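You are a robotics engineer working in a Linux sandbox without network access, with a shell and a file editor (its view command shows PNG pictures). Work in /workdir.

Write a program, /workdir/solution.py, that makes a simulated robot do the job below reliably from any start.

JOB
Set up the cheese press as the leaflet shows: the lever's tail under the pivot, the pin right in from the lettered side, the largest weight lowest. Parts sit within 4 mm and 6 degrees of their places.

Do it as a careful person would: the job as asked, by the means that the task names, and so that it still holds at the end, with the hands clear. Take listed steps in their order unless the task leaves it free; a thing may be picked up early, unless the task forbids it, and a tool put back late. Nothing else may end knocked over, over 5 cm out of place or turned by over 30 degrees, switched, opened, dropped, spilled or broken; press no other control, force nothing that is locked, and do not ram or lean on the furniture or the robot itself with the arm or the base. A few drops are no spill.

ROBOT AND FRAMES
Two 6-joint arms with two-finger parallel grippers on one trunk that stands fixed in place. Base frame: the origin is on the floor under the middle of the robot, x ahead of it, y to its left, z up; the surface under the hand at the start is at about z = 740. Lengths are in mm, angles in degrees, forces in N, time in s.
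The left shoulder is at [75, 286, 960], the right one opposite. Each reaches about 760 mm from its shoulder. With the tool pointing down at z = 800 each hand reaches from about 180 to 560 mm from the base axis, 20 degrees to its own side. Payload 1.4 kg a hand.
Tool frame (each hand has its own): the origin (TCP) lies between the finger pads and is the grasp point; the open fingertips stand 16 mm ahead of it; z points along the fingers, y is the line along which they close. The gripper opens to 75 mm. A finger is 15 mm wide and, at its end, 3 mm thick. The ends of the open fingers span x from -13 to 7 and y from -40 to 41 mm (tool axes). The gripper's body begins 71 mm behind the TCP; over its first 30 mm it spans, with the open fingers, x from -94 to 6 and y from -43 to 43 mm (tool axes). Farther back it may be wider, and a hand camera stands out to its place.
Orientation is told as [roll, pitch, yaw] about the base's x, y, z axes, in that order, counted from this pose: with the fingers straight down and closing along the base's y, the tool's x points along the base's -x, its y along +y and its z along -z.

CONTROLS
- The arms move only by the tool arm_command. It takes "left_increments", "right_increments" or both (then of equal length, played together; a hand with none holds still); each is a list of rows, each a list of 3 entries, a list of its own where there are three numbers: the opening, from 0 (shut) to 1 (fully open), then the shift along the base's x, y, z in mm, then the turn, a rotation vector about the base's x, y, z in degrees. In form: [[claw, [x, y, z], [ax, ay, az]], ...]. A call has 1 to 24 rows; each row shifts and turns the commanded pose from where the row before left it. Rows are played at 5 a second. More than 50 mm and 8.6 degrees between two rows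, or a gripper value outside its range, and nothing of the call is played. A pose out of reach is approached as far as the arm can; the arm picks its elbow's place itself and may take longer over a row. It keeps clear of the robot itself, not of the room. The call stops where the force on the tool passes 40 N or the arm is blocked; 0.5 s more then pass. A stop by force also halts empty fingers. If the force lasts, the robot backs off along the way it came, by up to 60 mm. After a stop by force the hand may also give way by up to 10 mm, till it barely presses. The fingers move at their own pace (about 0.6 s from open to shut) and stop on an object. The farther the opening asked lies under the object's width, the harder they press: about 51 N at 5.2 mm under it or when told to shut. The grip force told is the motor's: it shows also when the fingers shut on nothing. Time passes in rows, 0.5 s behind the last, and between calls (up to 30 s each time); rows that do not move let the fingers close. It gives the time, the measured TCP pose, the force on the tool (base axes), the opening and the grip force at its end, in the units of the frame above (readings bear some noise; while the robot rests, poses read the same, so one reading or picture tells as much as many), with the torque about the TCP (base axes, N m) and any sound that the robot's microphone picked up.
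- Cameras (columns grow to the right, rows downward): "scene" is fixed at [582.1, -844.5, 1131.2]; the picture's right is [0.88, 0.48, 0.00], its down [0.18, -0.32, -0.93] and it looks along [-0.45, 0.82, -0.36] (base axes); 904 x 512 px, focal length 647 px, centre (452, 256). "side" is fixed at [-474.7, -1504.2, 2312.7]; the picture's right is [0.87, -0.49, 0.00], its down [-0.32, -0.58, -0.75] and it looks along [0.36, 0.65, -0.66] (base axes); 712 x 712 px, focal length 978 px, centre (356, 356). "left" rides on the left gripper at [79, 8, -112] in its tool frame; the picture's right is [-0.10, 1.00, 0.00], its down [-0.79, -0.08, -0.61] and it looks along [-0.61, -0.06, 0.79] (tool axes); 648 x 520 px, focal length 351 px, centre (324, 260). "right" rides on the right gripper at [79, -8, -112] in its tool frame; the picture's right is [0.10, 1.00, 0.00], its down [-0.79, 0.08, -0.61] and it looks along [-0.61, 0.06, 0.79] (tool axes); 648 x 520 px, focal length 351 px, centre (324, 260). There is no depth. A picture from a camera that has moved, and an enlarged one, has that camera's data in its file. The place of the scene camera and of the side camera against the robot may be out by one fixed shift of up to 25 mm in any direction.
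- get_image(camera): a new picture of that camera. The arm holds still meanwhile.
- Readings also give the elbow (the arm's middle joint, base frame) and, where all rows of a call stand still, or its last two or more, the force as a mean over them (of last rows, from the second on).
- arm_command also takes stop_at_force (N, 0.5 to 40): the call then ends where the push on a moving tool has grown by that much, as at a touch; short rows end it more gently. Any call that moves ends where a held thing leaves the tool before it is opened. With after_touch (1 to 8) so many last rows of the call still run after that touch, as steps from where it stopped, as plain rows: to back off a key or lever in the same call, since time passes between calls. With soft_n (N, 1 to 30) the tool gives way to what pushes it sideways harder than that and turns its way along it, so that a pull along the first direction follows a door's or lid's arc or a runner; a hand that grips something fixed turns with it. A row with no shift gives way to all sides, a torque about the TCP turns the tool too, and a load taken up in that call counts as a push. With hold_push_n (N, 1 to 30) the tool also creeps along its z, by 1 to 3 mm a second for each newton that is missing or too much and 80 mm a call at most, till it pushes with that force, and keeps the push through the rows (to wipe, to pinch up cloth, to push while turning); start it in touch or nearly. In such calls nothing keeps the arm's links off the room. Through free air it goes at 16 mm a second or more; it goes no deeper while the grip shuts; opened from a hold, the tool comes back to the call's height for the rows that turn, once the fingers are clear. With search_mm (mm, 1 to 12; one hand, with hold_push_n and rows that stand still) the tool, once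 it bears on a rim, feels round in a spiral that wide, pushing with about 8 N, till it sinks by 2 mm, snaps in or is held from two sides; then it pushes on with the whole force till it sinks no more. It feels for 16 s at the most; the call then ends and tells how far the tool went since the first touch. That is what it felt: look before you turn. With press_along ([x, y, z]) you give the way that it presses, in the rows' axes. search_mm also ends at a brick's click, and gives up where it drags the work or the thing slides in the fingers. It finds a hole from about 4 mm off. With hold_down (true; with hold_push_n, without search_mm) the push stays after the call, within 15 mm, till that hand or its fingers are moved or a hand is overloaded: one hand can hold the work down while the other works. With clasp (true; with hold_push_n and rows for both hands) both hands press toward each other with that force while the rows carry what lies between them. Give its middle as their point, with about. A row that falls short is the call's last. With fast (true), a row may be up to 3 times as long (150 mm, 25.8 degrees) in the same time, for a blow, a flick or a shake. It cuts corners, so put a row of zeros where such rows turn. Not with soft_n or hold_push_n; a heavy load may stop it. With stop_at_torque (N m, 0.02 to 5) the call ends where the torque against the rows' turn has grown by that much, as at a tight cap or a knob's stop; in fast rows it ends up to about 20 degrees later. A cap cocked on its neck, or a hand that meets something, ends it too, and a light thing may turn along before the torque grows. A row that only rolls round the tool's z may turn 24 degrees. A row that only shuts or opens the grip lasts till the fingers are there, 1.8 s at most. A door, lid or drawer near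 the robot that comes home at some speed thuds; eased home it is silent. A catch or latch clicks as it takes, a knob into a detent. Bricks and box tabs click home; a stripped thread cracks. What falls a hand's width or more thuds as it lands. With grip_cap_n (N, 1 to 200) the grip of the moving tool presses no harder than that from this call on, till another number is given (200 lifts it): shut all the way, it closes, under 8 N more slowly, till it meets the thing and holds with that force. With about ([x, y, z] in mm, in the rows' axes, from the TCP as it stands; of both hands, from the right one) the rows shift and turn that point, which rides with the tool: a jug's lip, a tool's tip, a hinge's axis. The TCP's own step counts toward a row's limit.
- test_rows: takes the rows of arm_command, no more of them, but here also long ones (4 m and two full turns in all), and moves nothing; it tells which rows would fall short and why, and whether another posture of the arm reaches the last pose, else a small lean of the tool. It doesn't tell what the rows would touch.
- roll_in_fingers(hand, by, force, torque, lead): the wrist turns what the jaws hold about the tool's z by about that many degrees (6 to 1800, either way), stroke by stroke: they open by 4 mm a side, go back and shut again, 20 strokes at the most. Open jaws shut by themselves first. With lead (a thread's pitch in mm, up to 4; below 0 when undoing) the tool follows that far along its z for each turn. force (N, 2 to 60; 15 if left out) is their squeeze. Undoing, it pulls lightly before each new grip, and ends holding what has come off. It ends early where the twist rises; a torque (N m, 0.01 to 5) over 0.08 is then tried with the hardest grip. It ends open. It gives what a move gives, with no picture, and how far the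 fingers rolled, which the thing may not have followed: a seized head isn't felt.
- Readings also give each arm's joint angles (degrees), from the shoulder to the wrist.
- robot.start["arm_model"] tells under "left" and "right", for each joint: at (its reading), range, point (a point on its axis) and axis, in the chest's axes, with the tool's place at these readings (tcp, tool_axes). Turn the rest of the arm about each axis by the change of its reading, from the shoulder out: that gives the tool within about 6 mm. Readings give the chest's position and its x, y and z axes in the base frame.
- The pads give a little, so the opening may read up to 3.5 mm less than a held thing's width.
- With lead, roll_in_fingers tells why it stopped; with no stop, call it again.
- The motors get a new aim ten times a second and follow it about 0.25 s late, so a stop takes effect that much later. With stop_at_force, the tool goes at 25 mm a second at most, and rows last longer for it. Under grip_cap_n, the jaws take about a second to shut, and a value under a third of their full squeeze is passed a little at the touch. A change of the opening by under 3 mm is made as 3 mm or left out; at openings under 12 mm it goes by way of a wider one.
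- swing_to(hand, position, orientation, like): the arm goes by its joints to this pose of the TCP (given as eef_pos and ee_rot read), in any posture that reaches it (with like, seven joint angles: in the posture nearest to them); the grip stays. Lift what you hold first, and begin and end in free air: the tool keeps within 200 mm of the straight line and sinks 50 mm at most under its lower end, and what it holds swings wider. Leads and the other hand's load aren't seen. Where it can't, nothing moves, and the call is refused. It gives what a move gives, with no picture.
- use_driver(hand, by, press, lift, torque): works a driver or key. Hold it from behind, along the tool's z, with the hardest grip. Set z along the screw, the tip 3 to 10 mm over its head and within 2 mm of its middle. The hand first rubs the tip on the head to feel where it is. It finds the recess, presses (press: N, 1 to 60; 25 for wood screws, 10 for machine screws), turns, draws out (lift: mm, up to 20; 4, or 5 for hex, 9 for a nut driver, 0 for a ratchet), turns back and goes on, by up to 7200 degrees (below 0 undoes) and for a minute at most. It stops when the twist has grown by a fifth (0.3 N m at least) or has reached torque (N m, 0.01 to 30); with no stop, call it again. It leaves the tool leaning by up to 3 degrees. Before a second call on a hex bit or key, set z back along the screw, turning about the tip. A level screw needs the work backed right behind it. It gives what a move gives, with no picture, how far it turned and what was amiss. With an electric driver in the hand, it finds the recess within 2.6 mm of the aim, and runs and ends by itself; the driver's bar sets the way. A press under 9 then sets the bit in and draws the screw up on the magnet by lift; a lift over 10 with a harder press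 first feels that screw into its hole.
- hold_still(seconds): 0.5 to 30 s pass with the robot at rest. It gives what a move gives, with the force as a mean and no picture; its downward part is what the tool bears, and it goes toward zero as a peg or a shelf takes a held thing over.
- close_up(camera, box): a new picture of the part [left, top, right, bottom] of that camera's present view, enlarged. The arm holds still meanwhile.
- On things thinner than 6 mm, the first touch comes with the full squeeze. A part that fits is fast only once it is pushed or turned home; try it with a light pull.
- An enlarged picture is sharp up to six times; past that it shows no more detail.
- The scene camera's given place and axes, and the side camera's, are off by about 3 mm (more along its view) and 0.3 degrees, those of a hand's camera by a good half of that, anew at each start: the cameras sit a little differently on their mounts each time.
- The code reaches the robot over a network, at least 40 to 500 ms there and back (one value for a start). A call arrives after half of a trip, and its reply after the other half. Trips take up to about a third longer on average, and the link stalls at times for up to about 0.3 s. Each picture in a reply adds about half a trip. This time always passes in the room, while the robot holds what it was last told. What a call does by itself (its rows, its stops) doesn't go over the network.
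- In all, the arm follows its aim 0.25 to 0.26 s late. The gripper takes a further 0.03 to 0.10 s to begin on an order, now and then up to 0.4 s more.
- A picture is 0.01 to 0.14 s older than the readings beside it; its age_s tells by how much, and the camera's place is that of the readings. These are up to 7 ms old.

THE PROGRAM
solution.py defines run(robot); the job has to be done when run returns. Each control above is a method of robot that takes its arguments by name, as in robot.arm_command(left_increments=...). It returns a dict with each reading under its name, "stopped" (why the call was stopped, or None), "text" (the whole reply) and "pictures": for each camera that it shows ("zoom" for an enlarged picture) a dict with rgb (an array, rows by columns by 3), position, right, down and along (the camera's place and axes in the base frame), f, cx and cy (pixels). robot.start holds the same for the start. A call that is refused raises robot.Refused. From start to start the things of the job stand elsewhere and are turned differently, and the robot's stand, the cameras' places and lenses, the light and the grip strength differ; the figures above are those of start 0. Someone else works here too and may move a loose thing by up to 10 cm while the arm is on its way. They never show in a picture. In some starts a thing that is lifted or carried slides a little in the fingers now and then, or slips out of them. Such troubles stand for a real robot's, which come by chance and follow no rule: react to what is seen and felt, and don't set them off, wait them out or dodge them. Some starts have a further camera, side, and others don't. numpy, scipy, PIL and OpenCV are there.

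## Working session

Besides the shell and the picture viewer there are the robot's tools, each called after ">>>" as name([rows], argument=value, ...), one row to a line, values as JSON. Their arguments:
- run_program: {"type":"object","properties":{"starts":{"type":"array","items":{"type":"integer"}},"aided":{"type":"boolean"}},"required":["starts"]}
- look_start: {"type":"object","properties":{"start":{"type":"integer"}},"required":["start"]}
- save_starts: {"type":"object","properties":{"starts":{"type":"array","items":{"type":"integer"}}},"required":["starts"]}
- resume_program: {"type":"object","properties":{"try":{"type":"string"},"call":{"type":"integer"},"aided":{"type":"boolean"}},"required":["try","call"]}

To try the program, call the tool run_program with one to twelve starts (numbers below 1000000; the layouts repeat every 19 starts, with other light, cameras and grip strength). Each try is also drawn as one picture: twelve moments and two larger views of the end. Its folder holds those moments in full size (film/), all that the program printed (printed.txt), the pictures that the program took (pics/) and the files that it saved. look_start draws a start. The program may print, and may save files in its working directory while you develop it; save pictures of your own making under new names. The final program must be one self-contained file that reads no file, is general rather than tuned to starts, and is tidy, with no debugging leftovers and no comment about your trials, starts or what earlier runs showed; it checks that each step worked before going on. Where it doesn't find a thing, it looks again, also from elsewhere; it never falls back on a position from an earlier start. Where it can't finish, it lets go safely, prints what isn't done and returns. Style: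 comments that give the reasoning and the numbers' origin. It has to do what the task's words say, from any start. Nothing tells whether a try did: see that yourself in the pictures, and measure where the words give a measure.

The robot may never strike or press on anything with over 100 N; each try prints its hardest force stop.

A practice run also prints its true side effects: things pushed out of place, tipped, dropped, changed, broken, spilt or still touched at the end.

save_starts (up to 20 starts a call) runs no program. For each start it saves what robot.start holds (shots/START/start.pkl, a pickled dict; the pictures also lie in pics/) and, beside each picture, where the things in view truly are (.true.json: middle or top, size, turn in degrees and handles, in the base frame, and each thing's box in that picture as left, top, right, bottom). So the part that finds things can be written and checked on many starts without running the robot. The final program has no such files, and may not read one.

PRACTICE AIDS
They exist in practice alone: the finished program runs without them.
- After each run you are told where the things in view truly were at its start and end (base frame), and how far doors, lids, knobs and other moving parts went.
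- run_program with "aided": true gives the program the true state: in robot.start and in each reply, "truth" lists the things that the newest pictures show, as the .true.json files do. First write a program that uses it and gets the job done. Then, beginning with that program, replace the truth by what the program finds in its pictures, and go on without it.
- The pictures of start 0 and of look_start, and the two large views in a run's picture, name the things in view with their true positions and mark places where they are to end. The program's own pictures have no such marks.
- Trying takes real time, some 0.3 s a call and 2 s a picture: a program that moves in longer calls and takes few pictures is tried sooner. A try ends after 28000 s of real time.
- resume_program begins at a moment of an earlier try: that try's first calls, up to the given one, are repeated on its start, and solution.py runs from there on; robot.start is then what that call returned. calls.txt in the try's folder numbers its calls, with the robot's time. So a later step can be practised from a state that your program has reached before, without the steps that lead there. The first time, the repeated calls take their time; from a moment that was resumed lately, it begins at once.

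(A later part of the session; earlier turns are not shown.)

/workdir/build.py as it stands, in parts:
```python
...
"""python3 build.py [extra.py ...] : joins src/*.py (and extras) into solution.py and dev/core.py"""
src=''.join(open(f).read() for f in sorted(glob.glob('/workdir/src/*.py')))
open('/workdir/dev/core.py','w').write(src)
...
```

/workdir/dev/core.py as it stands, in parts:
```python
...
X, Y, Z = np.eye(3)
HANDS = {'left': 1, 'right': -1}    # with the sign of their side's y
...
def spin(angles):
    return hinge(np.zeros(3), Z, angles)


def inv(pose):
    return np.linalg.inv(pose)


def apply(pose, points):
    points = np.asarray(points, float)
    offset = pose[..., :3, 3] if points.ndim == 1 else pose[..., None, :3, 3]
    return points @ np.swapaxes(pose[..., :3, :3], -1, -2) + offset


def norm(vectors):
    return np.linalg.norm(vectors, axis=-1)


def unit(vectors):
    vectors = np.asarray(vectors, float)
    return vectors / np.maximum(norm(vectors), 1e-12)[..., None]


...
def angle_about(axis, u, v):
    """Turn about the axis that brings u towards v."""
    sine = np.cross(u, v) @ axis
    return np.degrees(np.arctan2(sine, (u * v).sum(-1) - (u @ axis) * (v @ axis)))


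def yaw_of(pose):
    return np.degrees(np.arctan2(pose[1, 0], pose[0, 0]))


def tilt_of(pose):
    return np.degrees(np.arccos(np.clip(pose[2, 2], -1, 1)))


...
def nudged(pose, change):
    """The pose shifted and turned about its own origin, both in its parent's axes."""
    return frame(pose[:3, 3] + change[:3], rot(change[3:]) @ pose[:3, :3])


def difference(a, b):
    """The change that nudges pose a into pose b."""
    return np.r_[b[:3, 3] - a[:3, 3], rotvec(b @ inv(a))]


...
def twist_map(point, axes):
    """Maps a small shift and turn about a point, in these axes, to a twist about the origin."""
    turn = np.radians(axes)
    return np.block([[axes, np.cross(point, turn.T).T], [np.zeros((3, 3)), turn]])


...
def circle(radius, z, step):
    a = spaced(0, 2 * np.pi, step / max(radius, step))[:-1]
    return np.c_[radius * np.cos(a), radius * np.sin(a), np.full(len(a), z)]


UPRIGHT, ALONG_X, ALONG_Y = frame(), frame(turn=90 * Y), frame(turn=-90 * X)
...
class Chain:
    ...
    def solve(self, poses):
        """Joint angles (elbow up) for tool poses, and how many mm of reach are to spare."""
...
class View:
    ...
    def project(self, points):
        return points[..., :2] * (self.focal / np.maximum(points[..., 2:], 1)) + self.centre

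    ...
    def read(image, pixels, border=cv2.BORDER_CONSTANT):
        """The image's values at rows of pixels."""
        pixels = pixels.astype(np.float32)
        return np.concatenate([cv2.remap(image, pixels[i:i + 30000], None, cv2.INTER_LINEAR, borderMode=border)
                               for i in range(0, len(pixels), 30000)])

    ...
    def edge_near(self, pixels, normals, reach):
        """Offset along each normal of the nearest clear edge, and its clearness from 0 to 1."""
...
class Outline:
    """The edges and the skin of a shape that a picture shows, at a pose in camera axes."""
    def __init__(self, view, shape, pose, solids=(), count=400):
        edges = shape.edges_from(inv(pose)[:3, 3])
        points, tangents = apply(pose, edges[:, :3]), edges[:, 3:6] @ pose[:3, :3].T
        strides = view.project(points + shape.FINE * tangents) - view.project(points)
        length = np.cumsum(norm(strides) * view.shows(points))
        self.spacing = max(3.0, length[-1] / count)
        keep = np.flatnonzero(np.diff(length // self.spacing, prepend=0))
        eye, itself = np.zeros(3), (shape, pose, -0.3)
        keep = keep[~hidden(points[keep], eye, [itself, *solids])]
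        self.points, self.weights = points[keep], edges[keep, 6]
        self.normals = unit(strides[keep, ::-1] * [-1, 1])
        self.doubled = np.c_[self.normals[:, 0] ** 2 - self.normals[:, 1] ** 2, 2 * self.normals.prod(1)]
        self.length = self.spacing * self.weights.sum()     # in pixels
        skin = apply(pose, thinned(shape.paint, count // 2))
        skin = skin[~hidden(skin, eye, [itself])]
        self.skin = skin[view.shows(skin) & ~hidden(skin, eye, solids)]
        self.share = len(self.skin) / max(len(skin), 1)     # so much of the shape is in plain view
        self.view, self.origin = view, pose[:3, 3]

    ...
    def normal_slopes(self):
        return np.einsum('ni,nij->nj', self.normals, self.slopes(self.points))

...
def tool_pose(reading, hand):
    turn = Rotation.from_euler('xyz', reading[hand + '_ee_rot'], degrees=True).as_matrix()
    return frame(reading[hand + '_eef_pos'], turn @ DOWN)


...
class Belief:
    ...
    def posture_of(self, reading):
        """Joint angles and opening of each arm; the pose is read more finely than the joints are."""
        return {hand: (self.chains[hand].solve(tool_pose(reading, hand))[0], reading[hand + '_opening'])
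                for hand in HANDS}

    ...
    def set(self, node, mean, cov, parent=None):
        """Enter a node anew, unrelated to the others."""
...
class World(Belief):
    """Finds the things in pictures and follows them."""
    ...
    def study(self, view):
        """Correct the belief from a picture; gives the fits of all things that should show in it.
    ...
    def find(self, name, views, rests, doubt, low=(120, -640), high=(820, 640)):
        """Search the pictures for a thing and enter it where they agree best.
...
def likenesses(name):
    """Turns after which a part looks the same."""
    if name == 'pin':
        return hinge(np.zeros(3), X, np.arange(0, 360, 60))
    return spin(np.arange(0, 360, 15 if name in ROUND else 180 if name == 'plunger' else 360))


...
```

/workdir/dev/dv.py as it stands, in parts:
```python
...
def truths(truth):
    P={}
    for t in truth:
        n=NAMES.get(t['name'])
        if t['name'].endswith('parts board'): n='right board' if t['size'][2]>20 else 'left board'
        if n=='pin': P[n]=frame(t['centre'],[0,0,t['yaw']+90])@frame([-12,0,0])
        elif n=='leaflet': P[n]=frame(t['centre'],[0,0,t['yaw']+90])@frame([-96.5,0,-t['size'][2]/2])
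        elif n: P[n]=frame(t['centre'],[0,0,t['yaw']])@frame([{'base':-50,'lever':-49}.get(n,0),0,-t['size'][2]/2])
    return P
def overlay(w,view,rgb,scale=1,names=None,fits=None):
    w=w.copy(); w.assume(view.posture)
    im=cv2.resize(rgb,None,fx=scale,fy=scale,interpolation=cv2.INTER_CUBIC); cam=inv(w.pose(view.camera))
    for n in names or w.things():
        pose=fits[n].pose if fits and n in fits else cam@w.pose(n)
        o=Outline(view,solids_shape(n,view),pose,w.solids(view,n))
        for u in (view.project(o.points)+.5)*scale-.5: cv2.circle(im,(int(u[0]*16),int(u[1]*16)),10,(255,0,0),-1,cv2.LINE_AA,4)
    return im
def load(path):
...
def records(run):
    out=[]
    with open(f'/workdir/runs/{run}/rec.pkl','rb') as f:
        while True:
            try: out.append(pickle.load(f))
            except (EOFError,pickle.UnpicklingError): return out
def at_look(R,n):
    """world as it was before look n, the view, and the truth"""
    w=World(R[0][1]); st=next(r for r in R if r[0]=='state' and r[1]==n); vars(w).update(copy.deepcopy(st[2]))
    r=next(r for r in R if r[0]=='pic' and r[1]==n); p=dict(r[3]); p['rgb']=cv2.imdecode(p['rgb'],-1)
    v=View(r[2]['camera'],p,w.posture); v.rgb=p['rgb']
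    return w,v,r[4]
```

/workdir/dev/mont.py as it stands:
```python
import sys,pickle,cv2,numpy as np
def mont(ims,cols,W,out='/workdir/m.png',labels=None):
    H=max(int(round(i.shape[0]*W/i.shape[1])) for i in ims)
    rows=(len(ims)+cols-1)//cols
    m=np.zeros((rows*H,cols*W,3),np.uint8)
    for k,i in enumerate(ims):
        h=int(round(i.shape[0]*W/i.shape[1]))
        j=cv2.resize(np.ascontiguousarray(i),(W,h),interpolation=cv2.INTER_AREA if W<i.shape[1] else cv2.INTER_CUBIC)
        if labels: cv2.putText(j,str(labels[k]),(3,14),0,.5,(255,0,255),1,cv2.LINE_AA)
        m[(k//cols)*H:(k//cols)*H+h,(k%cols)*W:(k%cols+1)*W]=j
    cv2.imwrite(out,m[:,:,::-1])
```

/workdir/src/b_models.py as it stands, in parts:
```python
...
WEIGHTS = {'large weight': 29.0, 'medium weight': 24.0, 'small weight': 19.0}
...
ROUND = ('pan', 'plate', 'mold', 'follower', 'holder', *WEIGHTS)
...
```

```bash
cd /workdir && grep -A400 "== take lever" runs/015_start9/log.txt | cut -c1-220 | head -48
```

```text
 635 419.7 c241 == take lever
 647 433.2 c245 look#108 l lever:0.69 leftB:0.91 leafl:0.86 base:0.35!
 651 436.4 c247 look#109 l lever:0.68 leftB:0.91 leafl:0.86 base:0.46!
 654 439.3 c249 look#110 l leftB:0.90 lever:0.67 leafl:0.91 base:0.44!
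 657 441.1 c251 look#111 l leftB:0.90 lever:0.70 leafl:0.88 base:0.49!
 661 444.6 c253  grip 0 -> 15.5
 668 448.4 c255 look#112 l leftB:0.93 lever:0.77 leafl:0.90 base:0.37!
 668 448.4 c255    in hand off [ 2.   0.1 -0.5  0.5  0.  -0. ]
 668 448.4 c255 PLAN lever left cost 0.7 home pad [42.  -0.  20.2] lean 30
 668 448.4 c255 == bring lever
 686 458.8 c259 look#113 l rightB:0.84 leafl:0.88 lever:0.73 base:0.92 holde:0.73 pin:0.44! small:0.71 large:0.84
 691 461.5 c261 look#114 l rightB:0.84 leafl:0.87 lever:0.70 base:0.93 holde:0.72 plung:0.80 pin:0.47! small:0.66
 691 461.5 c261    step f was [  2.5  -4.  -13.9] miss [ 3.9  2.1  2.6  0.2 -1.1 -0.4] slack [4.2 3.  3. ] true [ 30.9  -3.6 170. ] est-true [-1.2  1.2  2.8] F [3.7, -3.2, 0.2]
 695 463.9 c263 look#115 l rightB:0.84 leafl:0.86 base:0.92 lever:0.66 holde:0.73 pin:0.38! plung:0.79 small:0.67
 695 463.9 c263    step f was [ 3.3  2.3 -2.7] miss [-0.5  0.8 -0.8 -0.2 -0.5 -0.2] slack [2.6 1.5 2.5] true [ 33.9  -2.7 170. ] est-true [-0.5  1.6  1.4] F [-5.6, 4.4, -2.5]
 698 463.9 c264 glance#116 leftB:0.73 leafl:0.77 base:0.66 mold:0.81 lever:0.81 plate:0.79 pan:0.81 follo:0.65 plung:0.71 true [ 33.9  -2.7 170. ] est-true [0.  1.6 1.3]
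 703 466.9 c266 look#117 l rightB:0.82 leafl:0.86 lever:0.65 base:0.92 plung:0.83 holde:0.73 pin:0.44! small:0.64
 703 466.9 c266    step f was [-1.1  1.  -4.2] miss [-1.   1.3  0.3  0.1 -0.4  0.2] slack [1.6 0.5 1.6] true [ 34.9  -2.8 165. ] est-true [-1.1  1.4  1.8] F [4.2, -3.5, 0.7]
 708 469.1 c268 look#118 l rightB:0.84 leafl:0.86 base:0.93 lever:0.66 plung:0.86 holde:0.73 pin:0.43! small:0.67
 708 469.1 c268    step f was [-1.4  1.2  0.1] miss [-0.5  0.1  0.8  0.1 -0.4  0.1] slack [1.6 0.5 1.6] true [ 34.   -1.7 164. ] est-true [-1.1  1.5  2.2] F [-3.3, 2.7, -3.0]
 713 471.4 c270 look#119 l rightB:0.83 leafl:0.84 base:0.92 lever:0.63 plung:0.86 holde:0.75 pin:0.31! small:0.66
 713 471.4 c270    step T was [-0.6  0.1 -5.8] miss [-0.1  0.2  0.5  0.2 -0.5 -0. ] slack [4.  4.  2.4] true [ 33.   -1.7 158. ] est-true [-0.6  1.4  1.9] F [7.1, -4.3, 0.6]
 718 473.8 c272 look#120 l rightB:0.82 leafl:0.84 base:0.91 lever:0.64 plung:0.86 holde:0.73 pin:0.34! small:0.57
 718 473.8 c272    step T was [-0.   0.  -6.6] miss [ 0.3  0.3  1.   0.2 -0.6 -0. ] slack [4.  4.  2.4] true [ 33.   -1.7 150. ] est-true [-0.9  1.1  2.3] F [6.7, -6.4, -0.1]
 723 476.1 c274 look#121 l leafl:0.85 rightB:0.83 base:0.93 lever:0.65 plung:0.74 holde:0.74 pin:0.43! small:0.68 mold:0.82
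 723 476.1 c274    step T was [ 0.3  0.2 -6.1] miss [-0.5 -0.3  0.2  0.  -0.5  0. ] slack [4.  4.  2.4] true [ 33.   -0.7 144. ] est-true [-0.2  0.7  2.1] F [6.5, -5.5, 0.3]
 730 479.5 c276 look#122 l plung:0.76 rightB:0.81 leafl:0.84 lever:0.58 base:0.93 holde:0.74 pin:0.36! small:0.59 mold:0.83
 730 479.5 c276    step f was [-2.7 -1.1 -9.6] miss [-0.7 -1.1  0.1 -0.3 -0.3  0.6] slack [2.5 1.6 2.6] true [ 29.   -1.5 145. ] est-true [ 2.3  1.6 -1.7] F [5.5, -5.0, -0.7]
 733 479.5 c277 glance#123 base:0.64 leafl:0.78 leftB:0.73 pan:0.78 mold:0.80 lever:0.82 plate:0.74 follo:0.69 plung:0.79 true [ 29.   -1.5 145. ] est-true [ 2.4  1.5 -1.7]
 738 482.7 c279 look#124 l plung:0.80 leafl:0.83 rightB:0.83 lever:0.58 base:0.92 holde:0.72 mold:0.82 pin:0.40! small:0.56
 738 482.7 c279    step f was [-4.3 -1.   0.3] miss [0.7 0.  0.8 0.3 0.1 0.3] slack [1.6 0.6 1.6] true [ 24.   -1.2 145. ] est-true [ 2.4  1.  -1.7] F [7.5, -4.9, -0.2]
 744 485.2 c281 look#125 l plung:0.73 leafl:0.84 rightB:0.82 lever:0.58 base:0.92 mold:0.83 holde:0.73 pin:0.38! small:0.58
 744 485.2 c281    step T was [-5.7 -0.   0.8] miss [-0.7  1.  -0.8  0.4  0.2 -0.2] slack [2.4 4.  4. ] true [ 18.   -0.9 146. ] est-true [ 3.4  0.4 -1.4] F [6.9, -5.3, -0.1]
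 750 487.6 c283 look#126 l plung:0.73 leafl:0.84 rightB:0.81 lever:0.57 mold:0.86 base:0.91 holde:0.72 pin:0.38! small:0.55
 750 487.6 c283    step T was [-5.6  1.  -0.8] miss [-0.5  0.9  0.5  0.5  0.1 -0.3] slack [2.4 4.  4. ] true [ 13.   -1.5 145. ] est-true [ 3.3  1.2 -2.1] F [4.6, -3.6, -1.3]
 755 490.0 c285 look#127 l plung:0.71 leafl:0.83 rightB:0.80 lever:0.54 mold:0.84 base:0.91 holde:0.72 pin:0.36! small:0.54
 755 490.0 c285    step T was [-5.3  0.9  0.4] miss [-0.3  1.  -0.7  0.3  0.  -0.3] slack [2.4 4.  4. ] true [  8.   -0.4 145. ] est-true [ 3.2 -0.1 -1.5] F [7.1, -4.7, -0.6]
 761 492.5 c287 look#128 l plung:0.73 leafl:0.84 rightB:0.81 lever:0.51 mold:0.84 base:0.65 follo:0.49! holde:0.69 pin:0.32! small:0.55
 761 492.5 c287    step T was [-5.2  1.  -0.8] miss [ 1.8 -0.4 -0.   0.3 -0.6 -0.3] slack [2.4 4.  4. ] true [  2.1   0.1 143. ] est-true [ 2.1  0.9 -1.7] F [6.4, -4.9, 0.2]
 767 495.1 c289 look#129 l plung:0.77 leafl:0.84 base:0.84 mold:0.85 rightB:0.82 lever:0.52 follo:0.54 holde:0.70 pin:0.32! small:0.55
 767 495.1 c289    step f was [-6.5 -0.7 -0.5] miss [-3.8 -0.2 -0.9  0.   1.   0.4] slack [0.7 4.  2.4] true [ -2.    0.2 143. ] est-true [ 3.5  0.4 -1.5] F [6.3, -4.4, -0.9]
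 773 497.4 c291 look#130 l plung:0.77 leafl:0.84 base:0.84 mold:0.86 lever:0.56 rightB:0.82 holde:0.71 follo:0.54 pin:0.30! small:0.59
 773 497.4 c291    step f was [-3.2 -0.4 -0.8] miss [-2.6 -0.5 -1.8 -0.1  1.4  0.3] slack [0.7 4.  2.4] true [ -2.    0.2 144. ] est-true [ 2.8  0.5 -1.4] F [-2.0, 1.1, -2.4]
 780 500.0 c293 look#131 l leafl:0.84 plung:0.78 base:0.82 mold:0.82 rightB:0.80 lever:0.52 follo:0.52 holde:0.72 pin:0.35! small:0.55
 780 500.0 c293    step f was [-2.3 -0.6 -1.8] miss [-2.1 -0.2 -0.8 -0.4  1.3  0.2] slack [0.7 4.  2.4] true [ -2.   -0.8 143. ] est-true [ 2.7  1.1 -1.5] F [1.7, -2.6, -1.6]
 787 502.6 c295 look#132 l plung:0.79 leafl:0.85 rightB:0.83 mold:0.85 lever:0.56 base:0.72 follo:0.56 holde:0.71 pin:0.35! small:0.57
 787 502.6 c295    step f was [-2.1 -0.1 -0.8] miss [-2.  -0.9 -3.2 -0.4  0.9  0.1] slack [0.7 4.  2.4] true [ -2.    0.2 145. ] est-true [ 2.5  0.9 -1.1] F [-6.9, 4.5, -3.0]
 796 505.2 c297 look#133 l leafl:0.83 plung:0.76 mold:0.85 base:0.84 rightB:0.82 lever:0.58 follo:0.54 holde:0.70 pin:0.36! small:0.58
```

```bash
cd /workdir/dev && cat > t48.py <<'E'
from dv import *
np.set_printoptions(suppress=True,precision=2,linewidth=200)
def series(run):
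    R=records(run); st=R[0][1]; w=World(st); aim={h:tool_pose(st,h) for h in HANDS}; out=[]; n=0
    for r in R:
        if r[0] in('pic','call'): n+=1
        if r[0]=='call' and r[1]=='arm_command':
            for h in HANDS:
                rows=r[2].get(h+'_increments')
                if rows:
                    path=[]
                    for row in rows: aim[h]=nudged(aim[h],np.r_[row[1],row[2]]); path.append(aim[h])
                    if r[3]['stopped']: aim[h]=tool_pose(r[3],h)
                    out.append((n,h,w.chains[h].solve(np.array(path))[0],w.posture_of(r[3])[h][0],r[3]))
    return w,out
if __name__=='__main__':
    w,S=series(sys.argv[1]); a,b=int(sys.argv[2]),int(sys.argv[3]); last=None
    for n,h,path,q,rep in S:
        if a<=n<=b: print(n,len(path),'daim',path[-1]-last[0],'dq',q-last[1],'q-aim',q-path[-1])
        last=path[-1],q
        if n==b or n==b+1: print(q)
E
OMP_NUM_THREADS=1 python3 t48.py 015_start4 180 224
cat > t49.py <<'E'
from dv import *
R=records(sys.argv[1]); ims=[]
for n in map(int,sys.argv[3:]):
    w,v,T=at_look(R,n); f=w.study(v); s=float(sys.argv[2])
    ims.append(overlay(w,v,v.rgb,s)[...,::-1]); print(n,{k:(round(x.quality,2),x.taken) for k,x in f.items()})
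W=max(i.shape[1] for i in ims); cv2.imwrite('/workdir/m.png',np.vstack([np.pad(i,((0,0),(0,W-i.shape[1]),(0,0))) for i in ims]))
E
OMP_NUM_THREADS=1 python3 t49.py 015_start4 1.5 87 88
```

```text
181 9 daim [-1.15 -1.17  6.44 -7.1  -0.47 -0.13] dq [-1.11 -1.17  6.96 -7.4   0.06  0.03] q-aim [ 0.3   0.62 -0.26  2.09 -1.2  -0.41]
183 4 daim [-0.07 -0.09  0.77 -1.13 -0.43  0.09] dq [-0.18 -0.12  0.93 -0.99 -0.05  0.03] q-aim [ 0.19  0.59 -0.11  2.23 -0.82 -0.48]
185 4 daim [ 0.09  0.01 -0.07 -0.25 -0.41  0.2 ] dq [ 0.03 -0.01 -0.31 -0.23 -0.04  0.14] q-aim [ 0.13  0.57 -0.35  2.25 -0.45 -0.54]
187 4 daim [ 0.15 -0.25  0.83 -0.52 -0.29  0.16] dq [ 0.19 -0.03  0.65 -0.4  -0.04  0.28] q-aim [ 0.16  0.79 -0.53  2.37 -0.21 -0.42]
190 4 daim [-0.02  0.17  0.17 -0.57 -0.42 -0.55] dq [ 0.01 -0.2   0.97 -1.28 -0.35 -0.12] q-aim [ 0.2   0.43  0.27  1.65 -0.13  0.02]
192 4 daim [-0.04 -0.1   0.13 -0.09 -0.25 -0.44] dq [-0.06  0.04 -0.09  0.1  -0.21 -0.22] q-aim [ 0.18  0.56  0.04  1.84 -0.1   0.23]
194 5 daim [-0.04  0.22  1.13 -1.41 -0.05 -0.16] dq [-0.01  0.03  0.83 -1.03 -0.05 -0.05] q-aim [ 0.21  0.37 -0.25  2.22 -0.09  0.34]
196 4 daim [-0.07  0.1   0.37 -0.51 -0.07 -0.22] dq [-0.05 -0.04  0.48 -0.61 -0.05 -0.15] q-aim [ 0.23  0.23 -0.14  2.12 -0.07  0.42]
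198 6 daim [-0.08  0.46  1.02 -1.53 -0.06 -0.21] dq [-0.04  0.26  0.88 -1.4   0.02 -0.35] q-aim [ 0.27  0.03 -0.28  2.25  0.01  0.28]
200 4 daim [-0.07  0.11  0.3  -0.33 -0.06 -0.09] dq [-0.03  0.13  0.36 -0.52 -0.01 -0.04] q-aim [ 0.31  0.05 -0.22  2.06  0.06  0.32]
202 5 daim [-0.09  0.44  0.71 -0.99 -0.06 -0.07] dq [-0.21  0.08  0.89 -1.27 -0.22 -0.7 ] q-aim [ 0.19 -0.32 -0.03  1.79 -0.1  -0.31]
204 4 daim [ 0.02  0.42 -0.26  0.19  0.03  0.24] dq [-0.    0.29 -0.38  0.16  0.02 -0.1 ] q-aim [ 0.16 -0.44 -0.15  1.76 -0.11 -0.65]
206 9 daim [ 0.02 -1.12 -2.56  4.15  0.05  0.43] dq [ 0.02 -0.28 -1.9   2.88 -0.12  0.2 ] q-aim [ 0.16  0.4   0.51  0.48 -0.29 -0.87]
208 7 daim [-0.02 -0.53 -1.99  2.45  0.02  0.02] dq [-0.02 -0.21 -2.37  2.9  -0.01  0.13] q-aim [ 0.16  0.72  0.13  0.93 -0.32 -0.77]
211 4 daim [-0.01  0.17  0.18 -0.44  0.   -0.06] dq [-0.01 -0.11 -0.07 -0.2  -0.01 -0.13] q-aim [ 0.15  0.44 -0.12  1.17 -0.33 -0.84]
213 5 daim [ 0.02 -0.15  1.28 -1.11  0.    0.02] dq [-0.01 -0.06  1.07 -0.16  0.04  0.06] q-aim [ 0.12  0.53 -0.32  2.12 -0.29 -0.8 ]
215 5 daim [-0.02 -0.09  0.17 -1.09 -0.06 -0.25] dq [-0.03 -0.07  0.53 -1.51 -0.09  0.07] q-aim [ 0.11  0.55  0.04  1.7  -0.32 -0.48]
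217 4 daim [-0.04 -0.22 -0.06  0.25 -0.01 -0.05] dq [-0.11 -0.29  0.12 -0.04 -0.06 -0.01] q-aim [ 0.04  0.49  0.22  1.4  -0.37 -0.44]
219 4 daim [ 0.1  -0.16  0.3  -0.05  0.03  0.13] dq [ 0.12 -0.19  0.51 -0.05 -0.03  0.05] q-aim [ 0.05  0.45  0.43  1.4  -0.43 -0.52]
221 4 daim [ 0.03  0.53 -1.21  0.7   0.01  0.03] dq [ 0.06  0.05 -0.85  0.01 -0.   -0.05] q-aim [ 0.08 -0.02  0.79  0.72 -0.44 -0.61]
223 5 daim [ 0.08 -0.48  1.73 -1.09  0.   -0.03] dq [ 0.05 -0.04  0.98 -0.12  0.01  0.02] q-aim [ 0.05  0.42  0.03  1.69 -0.43 -0.56]
[ 47.91  47.68  68.96  46.4  131.5   67.74]
87 {'mold': (np.float64(0.7), True), 'base': (np.float64(0.81), True), 'pan': (np.float64(0.81), True), 'plate': (np.float64(0.77), True), 'left board': (np.float64(0.73), True), 'leaflet': (np.float64(0.93), True), 'lever': (np.float64(0.66), True)}
88 {'base': (np.float64(0.57), True), 'mold': (np.float64(0.72), True), 'pan': (np.float64(0.79), True), 'left board': (np.float64(0.59), True), 'lever': (np.float64(0.73), True), 'plate': (np.float64(0.67), True), 'leaflet': (np.float64(0.93), True), 'plunger': (np.float64(0.65), True)}
```

View /workdir/m.png

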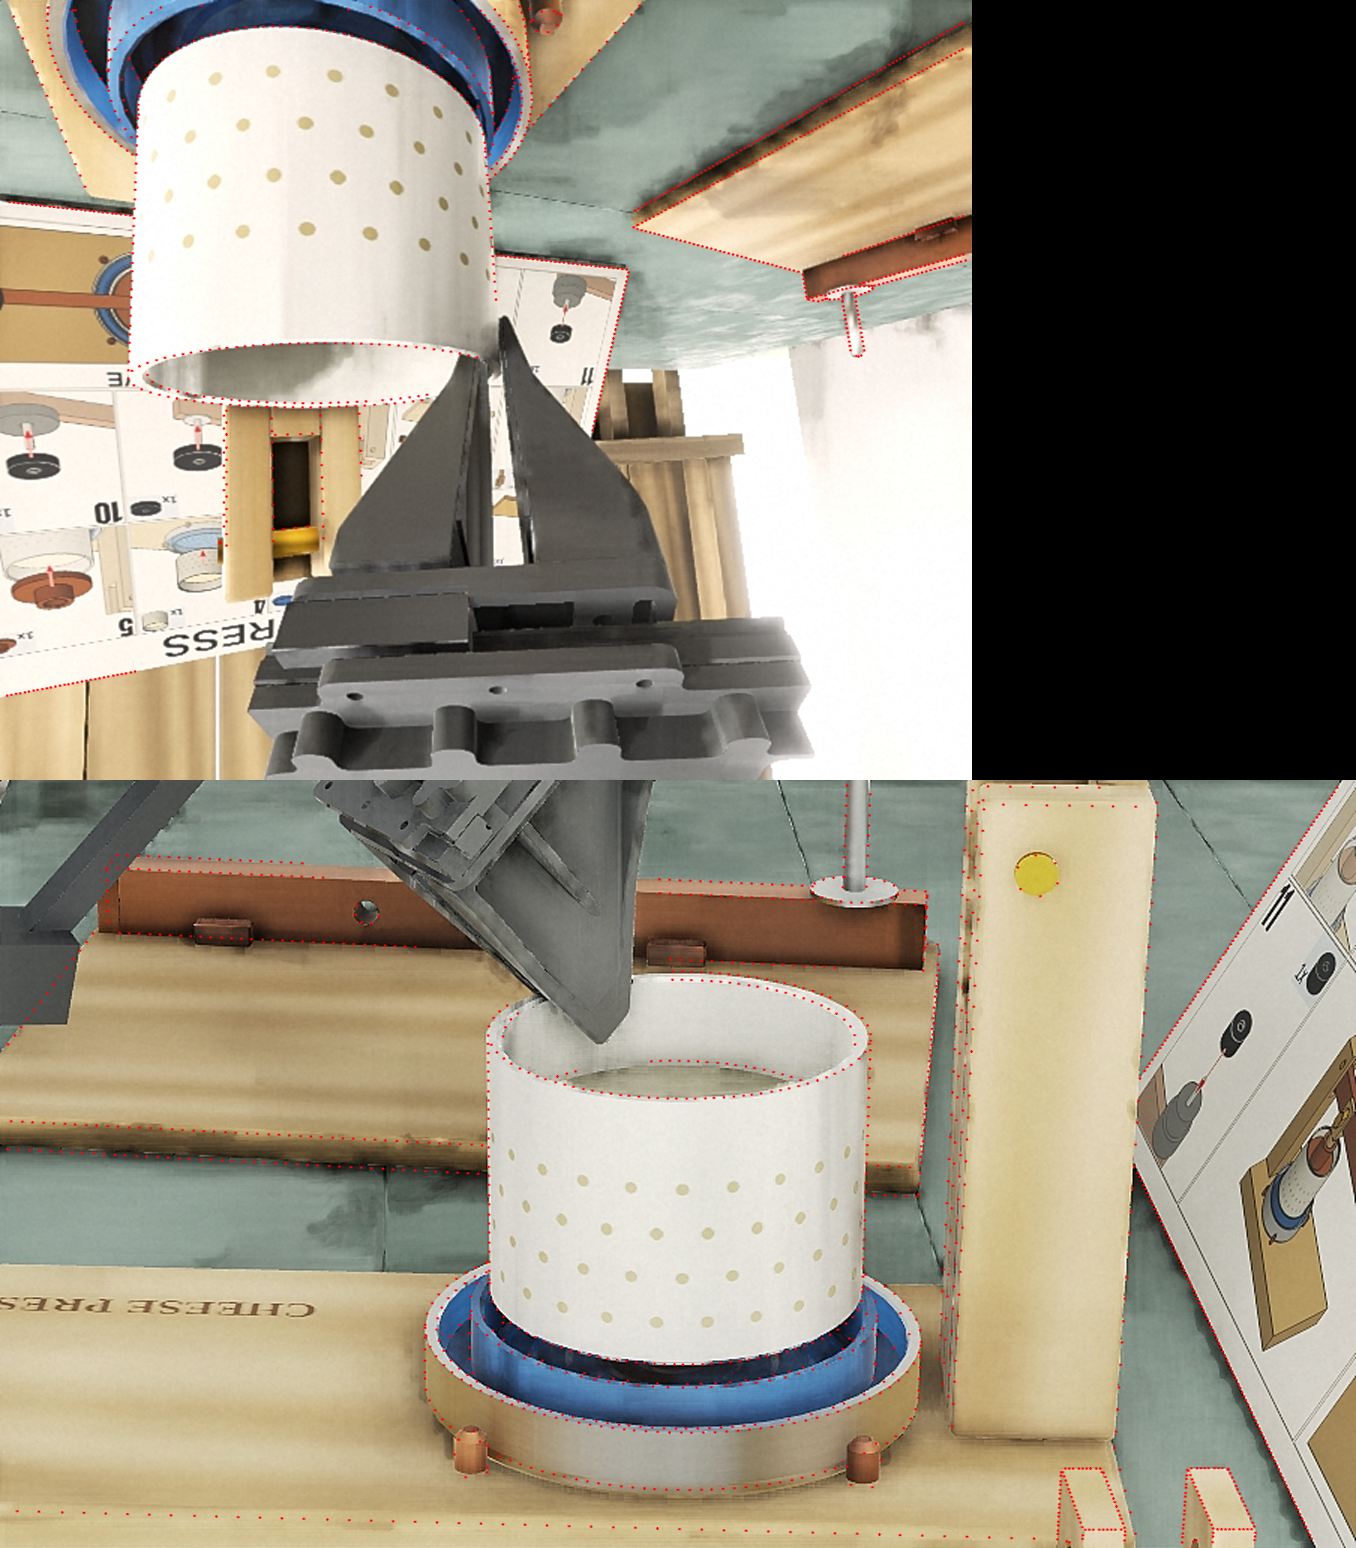

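```bash
cd /workdir/dev && cat > sm.py <<'E'
import sys,re,glob
for d in sorted(glob.glob(f'/workdir/runs/{sys.argv[1]}*')):
    if len(sys.argv)>2 and d.split('start')[-1] not in sys.argv[2:]: continue
    out=[]; 
    for l in open(d+'/log.txt'):
        if '== bring' in l: out.append('\n   '+l.split('bring')[1].strip()[:6]+' ')
        elif ' step ' in l: out.append(l.split(' step ')[1][0])
        elif 'LEFT' in l: out.append(' '+re.sub(r' +',' ',l[l.find('true'):].strip()))
        elif 'FAIL in' in l and any(k in l for k in ('take','bring')): out.append('\n   ! '+l.strip()[:20]+l.split('FAIL in')[1].strip()[:70])
        elif 'END' in l: out.append('\n   '+l.strip())
    print(d.split('/')[-1],''.join(out))
E
python3 sm.py 015 | cut -c1-200
```

```text
015_start4 
   pan ffffffffffffffffffffffffffffffTT true [-0.2 1.5 22. ] est-true [-0.6 -0.5 0.7]
   plate ffffffffffffTTTTT true [-1.2 1.4 26. ] est-true [ 0.3 -0.2 1.2]
   mold ffffffTTTTTTffffffffffffffffffffffTTffffffffffTTTTTfffffffffTTTTTTffffffffTTTfffffTTTTffffffffff
   ! 1047 641.9 c380 FAILbring the mold does not go in
   1047 641.9 c380 END
015_start5 
   pan fffTT true [-1. -0.9 22. ] est-true [1.2 1.1 0.8]
   ! 229 142.3 c55 FAIL itake the plate has moved
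   plate fffffTTT true [ 0. -1.9 26. ] est-true [0.3 1.4 0.8]
   mold ffffffffffffffffffffffffffTTT true [-1. -2.9 31. ] est-true [0.7 0.6 1.3]
   follow 
   ! 538 365.1 c180 FAIL bring the right arm stopped short (stopped in row 5 (right hand): the 
   538 365.1 c180 END
015_start7 
   pan ffffTTT true [ 0. -0.9 22. ] est-true [-0.7 0.9 1.3]
   plate ffffffTTTT true [ 0. -0.9 26. ] est-true [-0.3 0.7 1.4]
   mold fffffffffffffffffffTTTT true [ 0. -0.9 31. ] est-true [-0.4 0.2 1.2]
   ! 467 310.6 c174 FAIL take the follower has moved
   ! 487 328.0 c182 FAIL take the right arm stopped short (stopped in row 14 (right hand): the 
   487 328.0 c182 END
015_start9 
   pan ffffffTTTfffffTT true [-1.1 -1.3 22. ] est-true [-0.3 0.4 1. ]
   plate fffTTT true [-2.1 -1.3 26. ] est-true [0.9 0.5 1.1]
   mold ffffTTT true [-2.1 -0.3 31. ] est-true [1.1 0.5 1.5]
   follow fffTTTT true [-2.1 -1.3 76. ] est-true [1.3 0.7 1.1]
   plunge ffffffffffffffTTTT true [-2.1 -1.3 88. ] est-true [0.7 1.1 1.1]
   lever ffffTTTffTTTTfffffffffffffffffffTTfffffffffTTfffTTffffTTfffTTfffffffffffTT
   ! 1156 646.1 c415 FAILbring the lever does not go in
   1156 646.1 c415 END
```

```bash
cd /workdir/dev && cat > calib.py <<'E'
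"""collect: python3 calib.py out.pkl stride run...   (per picture normal equations with edge-group parameters)"""
import glob,sys,pickle,types
import numpy as np
files=sorted(glob.glob('/workdir/src/*.py'))
G=types.ModuleType('core'); sys.modules['core']=G; g=G.__dict__
exec(open(files[0]).read(),g)
exec('''
KEYS=[]
def gid(k):
    if k not in KEYS: KEYS.append(k)
    return KEYS.index(k)
_S=Shape
def rr(v): return tuple(float(round(x,1)) for x in v)
class Shape(_S):
    def __init__(s): _S.__init__(s); s.edges=np.zeros((0,14))
    def ring(s,radius,z,weight=1.0,at=UPRIGHT):
        p=circle(radius,z,s.FINE); R=at[:3,:3].T; n=len(p); sg=-1 if (z<0) else 1
        k=gid(('ring',radius,abs(z),weight,rr(abs(at[:3,3]))))
        s.edges=np.vstack([s.edges,np.c_[apply(at,p),unit(np.cross(Z,p))@R,np.full(n,weight),np.full(n,k),unit(p*[1,1,0])@R,np.tile(sg*Z@R,(n,1))]]); return s
    def line(s,a,b,weight,side=None):
        e=_S.line(s,a,b,weight); n=len(e); t=unit(b-a); m=(a+b)/2
        if side: k,d1,d2=side; d2=np.linspace(-1,1,n)[:,None]*d1
        else:
            ax=[i for i in range(3) if i!=abs(t).argmax()]; E=np.diag([1,-1 if m[1]<0 else 1,1.]); d1,d2=E[ax[0]],np.tile(E[ax[1]],(n,1))
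            k=gid(('line','xyz'[ax[0]]+'xyz'[ax[1]],rr([m[0],abs(m[1]),m[2]]),weight))
        return np.c_[e,np.full(n,k),np.tile(d1,(n,1)),d2]
    def edges_from(s,eye):
        edges=[s.edges]
        for at,r0,z0,r1,z1 in s.sides:
            x,y,z=apply(inv(at),eye); c=(r0+(r1-r0)*(z-z0)/(z1-z0))/max(np.hypot(x,y),1e-6)
            if abs(c)<1:
                for a in np.arctan2(y,x)+np.arccos(c)*np.array([1,-1]):
                    o=np.array([np.cos(a),np.sin(a),0])
                    edges.append(s.line(apply(at,r0*o+z0*Z),apply(at,r1*o+z1*Z),1.0,(gid(('side',r0,z0,z1)),at[:3,:3]@o,0)))
        return np.vstack(edges)
''',g)
for f in files[1:]: exec(open(f).read().replace("self.points, self.weights = points[keep], edges[keep, 6]","self.points, self.weights = points[keep], edges[keep, 6]; self.rows = edges[keep]"),g)
from dv import *
if __name__=='__main__':
  out=[]
  for run in sys.argv[3:]:
    R=records(run); nums=[r[1] for r in R if r[0]=='state']; cams={r[1]:r[2]['camera'] for r in R if r[0]=='pic'}
    for i,n in enumerate(nums):
        if n not in cams or (i%int(sys.argv[2]) and cams[n]!='scene'): continue
        w,v,T=at_look(R,n); F=w.study(v); item=dict(run=run,n=n,cam=cams[n],things={})
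        for name,f in F.items():
            if not f.taken or name=='leaflet': continue
            pose=f.pose; o=Outline(v,f.shape,pose,f.solids,700)
            if len(o.points)<10: continue
            noise=np.hypot(.5,.25*v.focal/np.median(o.points[:,2])); reach=3*max(1,noise/.8); px=v.project(o.points)
            off,clear=v.edge_near(px,o.normals,reach); wt=np.maximum(o.weights,.5)*clear/(1+(2.5*off/reach)**2)**2
            J=o.normal_slopes(); Rm=pose[:3,:3].T; u=(px-v.centre)/v.focal
            item['things'][name]=dict(pose=pose,J=J.astype('f4'),off=off,wt=wt/(1+wt.sum()/120)/noise**2,met=clear*np.exp(-(off/(2*noise))**2),
                keys=[KEYS[int(k)] for k in o.rows[:,7]],d=np.c_[(J[:,:3]*(o.rows[:,8:11]@Rm)).sum(1),(J[:,:3]*(o.rows[:,11:14]@Rm)).sum(1)],
                lens=np.c_[(o.normals*u).sum(1),(o.normals*u).sum(1)*(u*u).sum(1)]*v.focal/100,held=w.parent[name] in HANDS,truth=T.get(name),q=f.quality)
        out.append(item)
  pickle.dump(out,open(sys.argv[1],'wb'))
E
cat > calib2.py <<'E'
from dv import *
import scipy.sparse as sp, scipy.sparse.linalg as sl, collections
np.set_printoptions(suppress=True,precision=2,linewidth=200)
D=[x for f in sys.argv[1].split(',') for x in pickle.load(open(f,'rb'))]
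CEN={'base':[50,0,92.5],'pan':[0,0,9],'plate':[0,0,10],'mold':[0,0,34],'follower':[0,0,18],'plunger':[0,0,38],'lever':[49,0,37],'pin':[12,0,0],'left board':[0,0,9],'right board':[0,0,12],**{w:[0,0,7] for w in WEIGHTS}}
idx={}
def I(k,n):
    if k not in idx: idx[k]=np.arange(n)+I.n; I.n+=n
    return idx[k]
I.n=0; pose={}; prior={}; obs=[]; stat=collections.defaultdict(list)
for it in D:
    th={n:t for n,t in it['things'].items() if t['truth'] is not None}
    ref=next((n for n in ('base','right board','left board') if n in th),None)
    if not ref or len(th)<2: continue
    ck=(it['run'],it['n']); pose[ck]=th[ref]['truth']@inv(th[ref]['pose']); I(ck,6)
    for n,t in th.items():
        tk=(ck,n) if t['held'] else (it['run'],n,tuple(t['truth'][:3,3].round()))
        if tk not in pose:
            pose[tk]=pose[ck]@t['pose']; prior[tk]=(n,t['truth'],t['held']); I(tk,6)
            if n in ROUND: pass
        P=np.zeros((len(t['off']),0)); keys=sorted(set(t['keys']),key=str); kk=np.array([keys.index(k) for k in t['keys']]); nm='board' if 'board' in n else n
        cols=np.concatenate([I((nm,k),2) for k in keys]+[I(('lens',it['cam']=='scene'),2)])
        P=np.concatenate([t['d']*(kk==i)[:,None] for i in range(len(keys))]+[t['lens']],1)
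        for i,k in enumerate(keys): stat[nm,k].append((t['met'][kk==i].sum(),(kk==i).sum()))
        Q=np.linalg.qr(np.sqrt(t['wt'])[:,None]*np.c_[t['J'],P,t['off']],mode='r')[:-1]
        obs.append((ck,tk,n,t['pose'],Q,cols))
x=np.zeros(I.n); par=np.concatenate([v for k,v in idx.items() if k not in pose])
for rnd in range(4):
    r_,c_,v_,b=[],[],[],[]; res=[]
    def add(cols,A,y):
        r_.append(np.repeat(np.arange(len(y))+add.n,len(cols))); c_.append(np.tile(cols,len(y))); v_.append(A.ravel()); b.append(y); add.n+=len(y)
    add.n=0
    for ck,tk,n,at,Q,cols in obs:
        C,T=pose[ck],pose[tk]; rel=inv(C)@T
        if n in ROUND: at=at@spin(angle_about(Z,X,(inv(at)@rel)[:3,0]))
        elif n=='pin' or n=='plunger' or 'board' in n: at=min((at@k for k in (likenesses(n) if 'board' not in n else spin([0,180]))),key=lambda a:norm(difference(a,rel)[3:]))
        M=inv(twist_map(T[:3,3],C[:3,:3])); JT=M@twist_map(T[:3,3],np.eye(3)); JC=-M@twist_map(C[:3,3],np.eye(3))
        y=Q[:,-1]-Q[:,:6]@difference(at,rel)-Q[:,6:-1]@x[cols]; s=norm(y[:6]); res.append((n,s)); k=1 if rnd==0 else 1/np.sqrt(1+(s/6)**2)
        add(np.r_[idx[ck],idx[tk],cols],k*np.c_[Q[:,:6]@JC,Q[:,:6]@JT,Q[:,6:-1]],k*y)
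    pr=collections.defaultdict(list)
    for tk,(n,tr,held) in prior.items():
        T=pose[tk]; c=T[:3,:3]@CEN[n]; y=apply(tr,CEN[n])+[0,0,.5*(n=='base')]-T[:3,3]-c; A=np.c_[np.eye(3),np.radians(np.cross(np.eye(3),c).T)]
        flat=not held and tilt_of(T)<2.5 and n not in('pin','lever'); sd=np.array([.4,.4,.05 if flat and n!='plunger' else .4])*np.sqrt(1+(norm(y)/1.5)**2*(rnd>0))*(2 if held else 1)
        add(idx[tk],A/sd[:,None],y/sd); pr[n].append(y)
        t=np.degrees(np.cross(T[:3,2],Z)); s=np.array([.1 if flat else 30]*2+[30.]); 
        if n in('base','lever') or 'board' in n: t[2]=(yaw_of(tr)-yaw_of(T)+90)%180-90; s[2]=.4
        add(idx[tk][3:],np.diag(1/s),t/s)
    add(par,np.eye(len(par))/1.0,-x[par]/1.0)
    for k in (True,False):
        if 'nolens' in sys.argv and ('lens',k) in idx: add(idx['lens',k],np.eye(2)*1e3,-x[idx['lens',k]]*1e3)
    A=sp.csr_matrix((np.concatenate(v_),(np.concatenate(r_),np.concatenate(c_))),shape=(add.n,I.n)); A.eliminate_zeros(); H=(A.T@A+1e-6*sp.eye(I.n)).tocsc(); lu=sl.splu(H); dx=lu.solve(A.T@np.concatenate(b))
    for k in pose: pose[k]=nudged(pose[k],dx[idx[k]])
    x[par]+=dx[par]
print(len(D),'pics; resid',{n:round(float(np.median([s for m,s in res if m==n])),1) for n in CEN if any(m==n for m,s in res)})
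print('truth resid rms',{n:np.sqrt(np.mean(np.square(v),0)).round(1).tolist() for n,v in pr.items()})
print('lens %',[(k,x[v]) for k,v in idx.items() if k[0]=='lens'])
last=None
for (n,k),s in sorted(stat.items(),key=lambda e:str(e[0])):
    s=np.sum(s,0); i=idx[n,k]
    if s[1]<300 or len(sys.argv)>2 and sys.argv[2]!='nolens' and n not in sys.argv[2].split(','): continue
    E=np.zeros((I.n,2)); E[i,[0,1]]=1; sd=np.sqrt(lu.solve(E)[i,[0,1]])
    if n!=last: print(n); last=n
    print('  ',' '.join(str(a).replace(' ','').replace('.0','') for a in k if a!=(0,0,0)),'| %dk met %.2f'%(s[1]/1000,s[0]/s[1]),' '.join('%+.1f%s'%(a,'?'*int(b>.25)) for a,b in zip(x[i],sd)))
E
export OMP_NUM_THREADS=1; time (python3 calib.py /tmp/c1.pkl 3 015_start4 015_start5 010_start14 & python3 calib.py /tmp/c2.pkl 3 015_start9 015_start7 010_start9; wait)
```

```text
real	1m18.337s
user	2m30.398s
sys	0m0.858s
```

```bash
cd /workdir/dev && export OMP_NUM_THREADS=1; time python3 calib2.py /tmp/c1.pkl,/tmp/c2.pkl
```

```text
239 pics; resid {'base': 3.4, 'pan': 4.1, 'plate': 5.2, 'mold': 4.7, 'follower': 3.7, 'plunger': 3.0, 'lever': 774.1, 'pin': 105.7, 'left board': 6.7, 'right board': 3.5, 'large weight': 12.8, 'medium weight': 8.4, 'small weight': 1.8}
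truth resid rms {'pan': [39.0, 158.1, 21.1], 'base': [0.6, 0.3, 0.0], 'follower': [14.1, 9.9, 3.0], 'left board': [2.7, 2.0, 1.2], 'right board': [9.4, 2.0, 7.1], 'medium weight': [17.2, 56.8, 11.4], 'plunger': [31.6, 1.9, 19.6], 'mold': [6.0, 3.3, 1.4], 'plate': [37.4, 67.4, 1.3], 'lever': [13.4, 78.1, 12.5], 'pin': [9.5, 40.3, 27.4], 'small weight': [1.2, 1.5, 0.1], 'large weight': [27.4, 40.7, 1.4]}
lens % [(('lens', False), array([0.1 , 0.15])), (('lens', True), array([0.49, 0.16]))]
base
   line xy (-110,24.5,103.5) 1 | 2k met 0.69 +0.1 -0.1
   line xy (-70,24.5,103.5) 1 | 7k met 0.61 -0.1 +0.1
   line xy (-70,9,103.5) 0.5 | 5k met 0.56 -0.1 +0.0
   line xz (-110,0,185) 1 | 0k met 0.64 +0.2 +0.3
   line xz (-110,0,21.5) 1 | 0k met 0.61 +0.0 -0.5
   line xz (-70,0,127) 1 | 0k met 0.43 -0.0 +0.2
   line xz (-70,16.8,185) 1 | 0k met 0.59 -0.0 -0.0
   line xz (210,0,0.5) 0.3 | 0k met 0.28 +0.6? -0.5?
   line xz (210,0,21.5) 1 | 1k met 0.74 +0.9 -0.8
   line yz (-84,9,185) 1 | 0k met 0.67 +0.0 -0.0
   line yz (-90,24.5,185) 1 | 1k met 0.36 +0.3 +0.1
   line yz (50,75,0.5) 0.3 | 3k met 0.43 -0.1 -0.7
   line yz (50,75,21.5) 1 | 14k met 0.76 +0.0 -0.8
   ring 3.5 31 0.5 (47.4,47.4,0) | 2k met 0.43 +0.2 -0.7
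   ring 4 22 1 (47.4,47.4,0) | 1k met 0.32 -0.1 +0.0
   ring 5 26.3 1 (83,0,168.5) | 0k met 0.63 -0.1 +0.3
   side 4 22 30.5 | 1k met 0.62 -0.0 +0.0
   side 5 -9 9 | 0k met 0.77 +0.2 -0.1
board
   line xz (-110,0,0.3) 0.3 | 8k met 0.30 +0.3 +0.7
   line xz (-110,0,9.7) 1 | 11k met 0.60 -0.5 +0.7
   line xz (110,0,0.3) 0.3 | 4k met 0.55 -1.1 +0.9
   line xz (110,0,9.7) 1 | 7k met 0.88 -1.5 +0.1
   line yz (0,150,0.3) 0.3 | 1k met 0.62 -0.3 -0.1?
   line yz (0,150,9.7) 1 | 8k met 0.83 +0.1 -0.1
follower
   ring 11.5 34.5 1 | 1k met 0.62 -0.3 +0.6
   ring 13 36 0.3 | 2k met 0.57 -0.2 +0.5
   ring 20 12 0.3 | 1k met 0.58 +0.1 +0.7
   ring 20 36 1 | 4k met 0.72 +0.1 +0.4
   ring 42 0 0.3 | 0k met 0.39 -0.1 +0.9
   ring 42 12 1 | 5k met 0.74 +0.0 +0.3
   side 20 12 36 | 1k met 0.68 +0.1 +0.0
   side 42 0 12 | 0k met 0.70 -0.1 +0.1
large weight
   ring 29 14 1 | 0k met 0.87 -0.1 +0.3
lever
   line xy (195,8,12) 1 | 0k met 0.84 -0.2 -0.2
   line yz (50.8,8,0) 0.25 | 4k met 0.67 +0.4 +1.0
   line yz (50.8,8,24) 0.4 | 11k met 0.79 -0.0 +0.8
   ring 15 26 1 (170,0,0) | 2k met 0.70 +0.2 +0.9
   ring 4.3 8 1.5 (0,0,12) | 0k met 0.81 -0.2? +0.2
   side 4 26 72 | 2k met 0.64 -0.0 +0.1
medium weight
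   ring 24 14 1 | 1k met 0.78 -0.1 +0.3
   ring 6 14 0.3 | 0k met 0.73 -0.2 +0.5
mold
   ring 43 45 0.3 | 3k met 0.22 -0.6 +0.7
   ring 43 67 0.7 | 9k met 0.49 -0.2 +0.8
   ring 46.7 0 0.3 | 3k met 0.80 -0.1 +1.4
   ring 46.7 68 1 | 16k met 0.66 -0.3 +1.0
   side 46.7 0 68 | 6k met 0.81 -0.1 -0.0
pan
   ring 59 4 0.3 | 4k met 0.57 -0.0 +0.2
   ring 59.3 17.7 1 | 12k met 0.72 -0.2 +0.4
   ring 62.2 18 1 | 18k met 0.83 -0.1 +0.4
   ring 62.2 3 0.3 | 9k met 0.41 +0.0 +0.3
   side 62.2 3 18 | 1k met 0.75 -0.1 -0.0
plate
   ring 48 5 0.3 | 2k met 0.42 -0.2 +0.8
   ring 48.3 19.7 0.6 | 6k met 0.53 -0.0 +1.0
   ring 51 20 1 | 10k met 0.69 -0.1 +1.1
   ring 51 5 0.3 | 4k met 0.57 -0.0 +1.1
   ring 57.5 0 0.3 | 2k met 0.35 -0.1 +1.6
   ring 57.5 5 1 | 5k met 0.67 -0.1 +0.8
   side 51 5 20 | 1k met 0.85 -0.0 -0.0
plunger
   line xy (-14,17,57) 1 | 2k met 0.82 +0.3 +0.1
   line xy (-14,8.7,63) 1 | 1k met 0.76 +0.1 +0.1
   line xy (14,17,57) 1 | 1k met 0.70 -0.4 +0.1
   line xy (14,8.7,63) 1 | 1k met 0.76 -0.1 -0.0
   line xz (-14,0,50) 1 | 0k met 0.63 +0.4 +0.2
   line xz (-14,12.8,76) 1 | 1k met 0.41 -0.0 +0.0
   line xz (14,0,38) 1 | 0k met 0.67 +0.1 +0.6
   line xz (14,0,50) 1 | 0k met 0.68 -0.3 +0.1
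   line xz (14,12.8,76) 1 | 1k met 0.76 -0.2 +0.1
   line yz (0,17,38) 1 | 0k met 0.62 +0.1 +0.6
   line yz (0,17,76) 1 | 2k met 0.75 -0.0 -0.0
   line yz (0,8.7,50) 1 | 0k met 0.63 +0.0 +0.3
   line yz (0,8.7,76) 1 | 1k met 0.67 +0.0 +0.2
   ring 4.3 17 1.5 (0,0,62) | 0k met 0.70 -0.3 -0.0
   ring 4.3 8.7 1.5 (0,0,62) | 0k met 0.62 -0.3 +0.0
   side 11 0 38 | 0k met 0.72 +0.0 -0.1
small weight
   ring 19 14 1 | 1k met 0.72 -0.0 +0.1
   ring 6 14 0.3 | 0k met 0.54 -0.2 +0.6
   side 19 0 14 | 0k met 0.73 -0.4 +0.2
real	0m4.739s
user	0m4.604s
sys	0m0.104s
```

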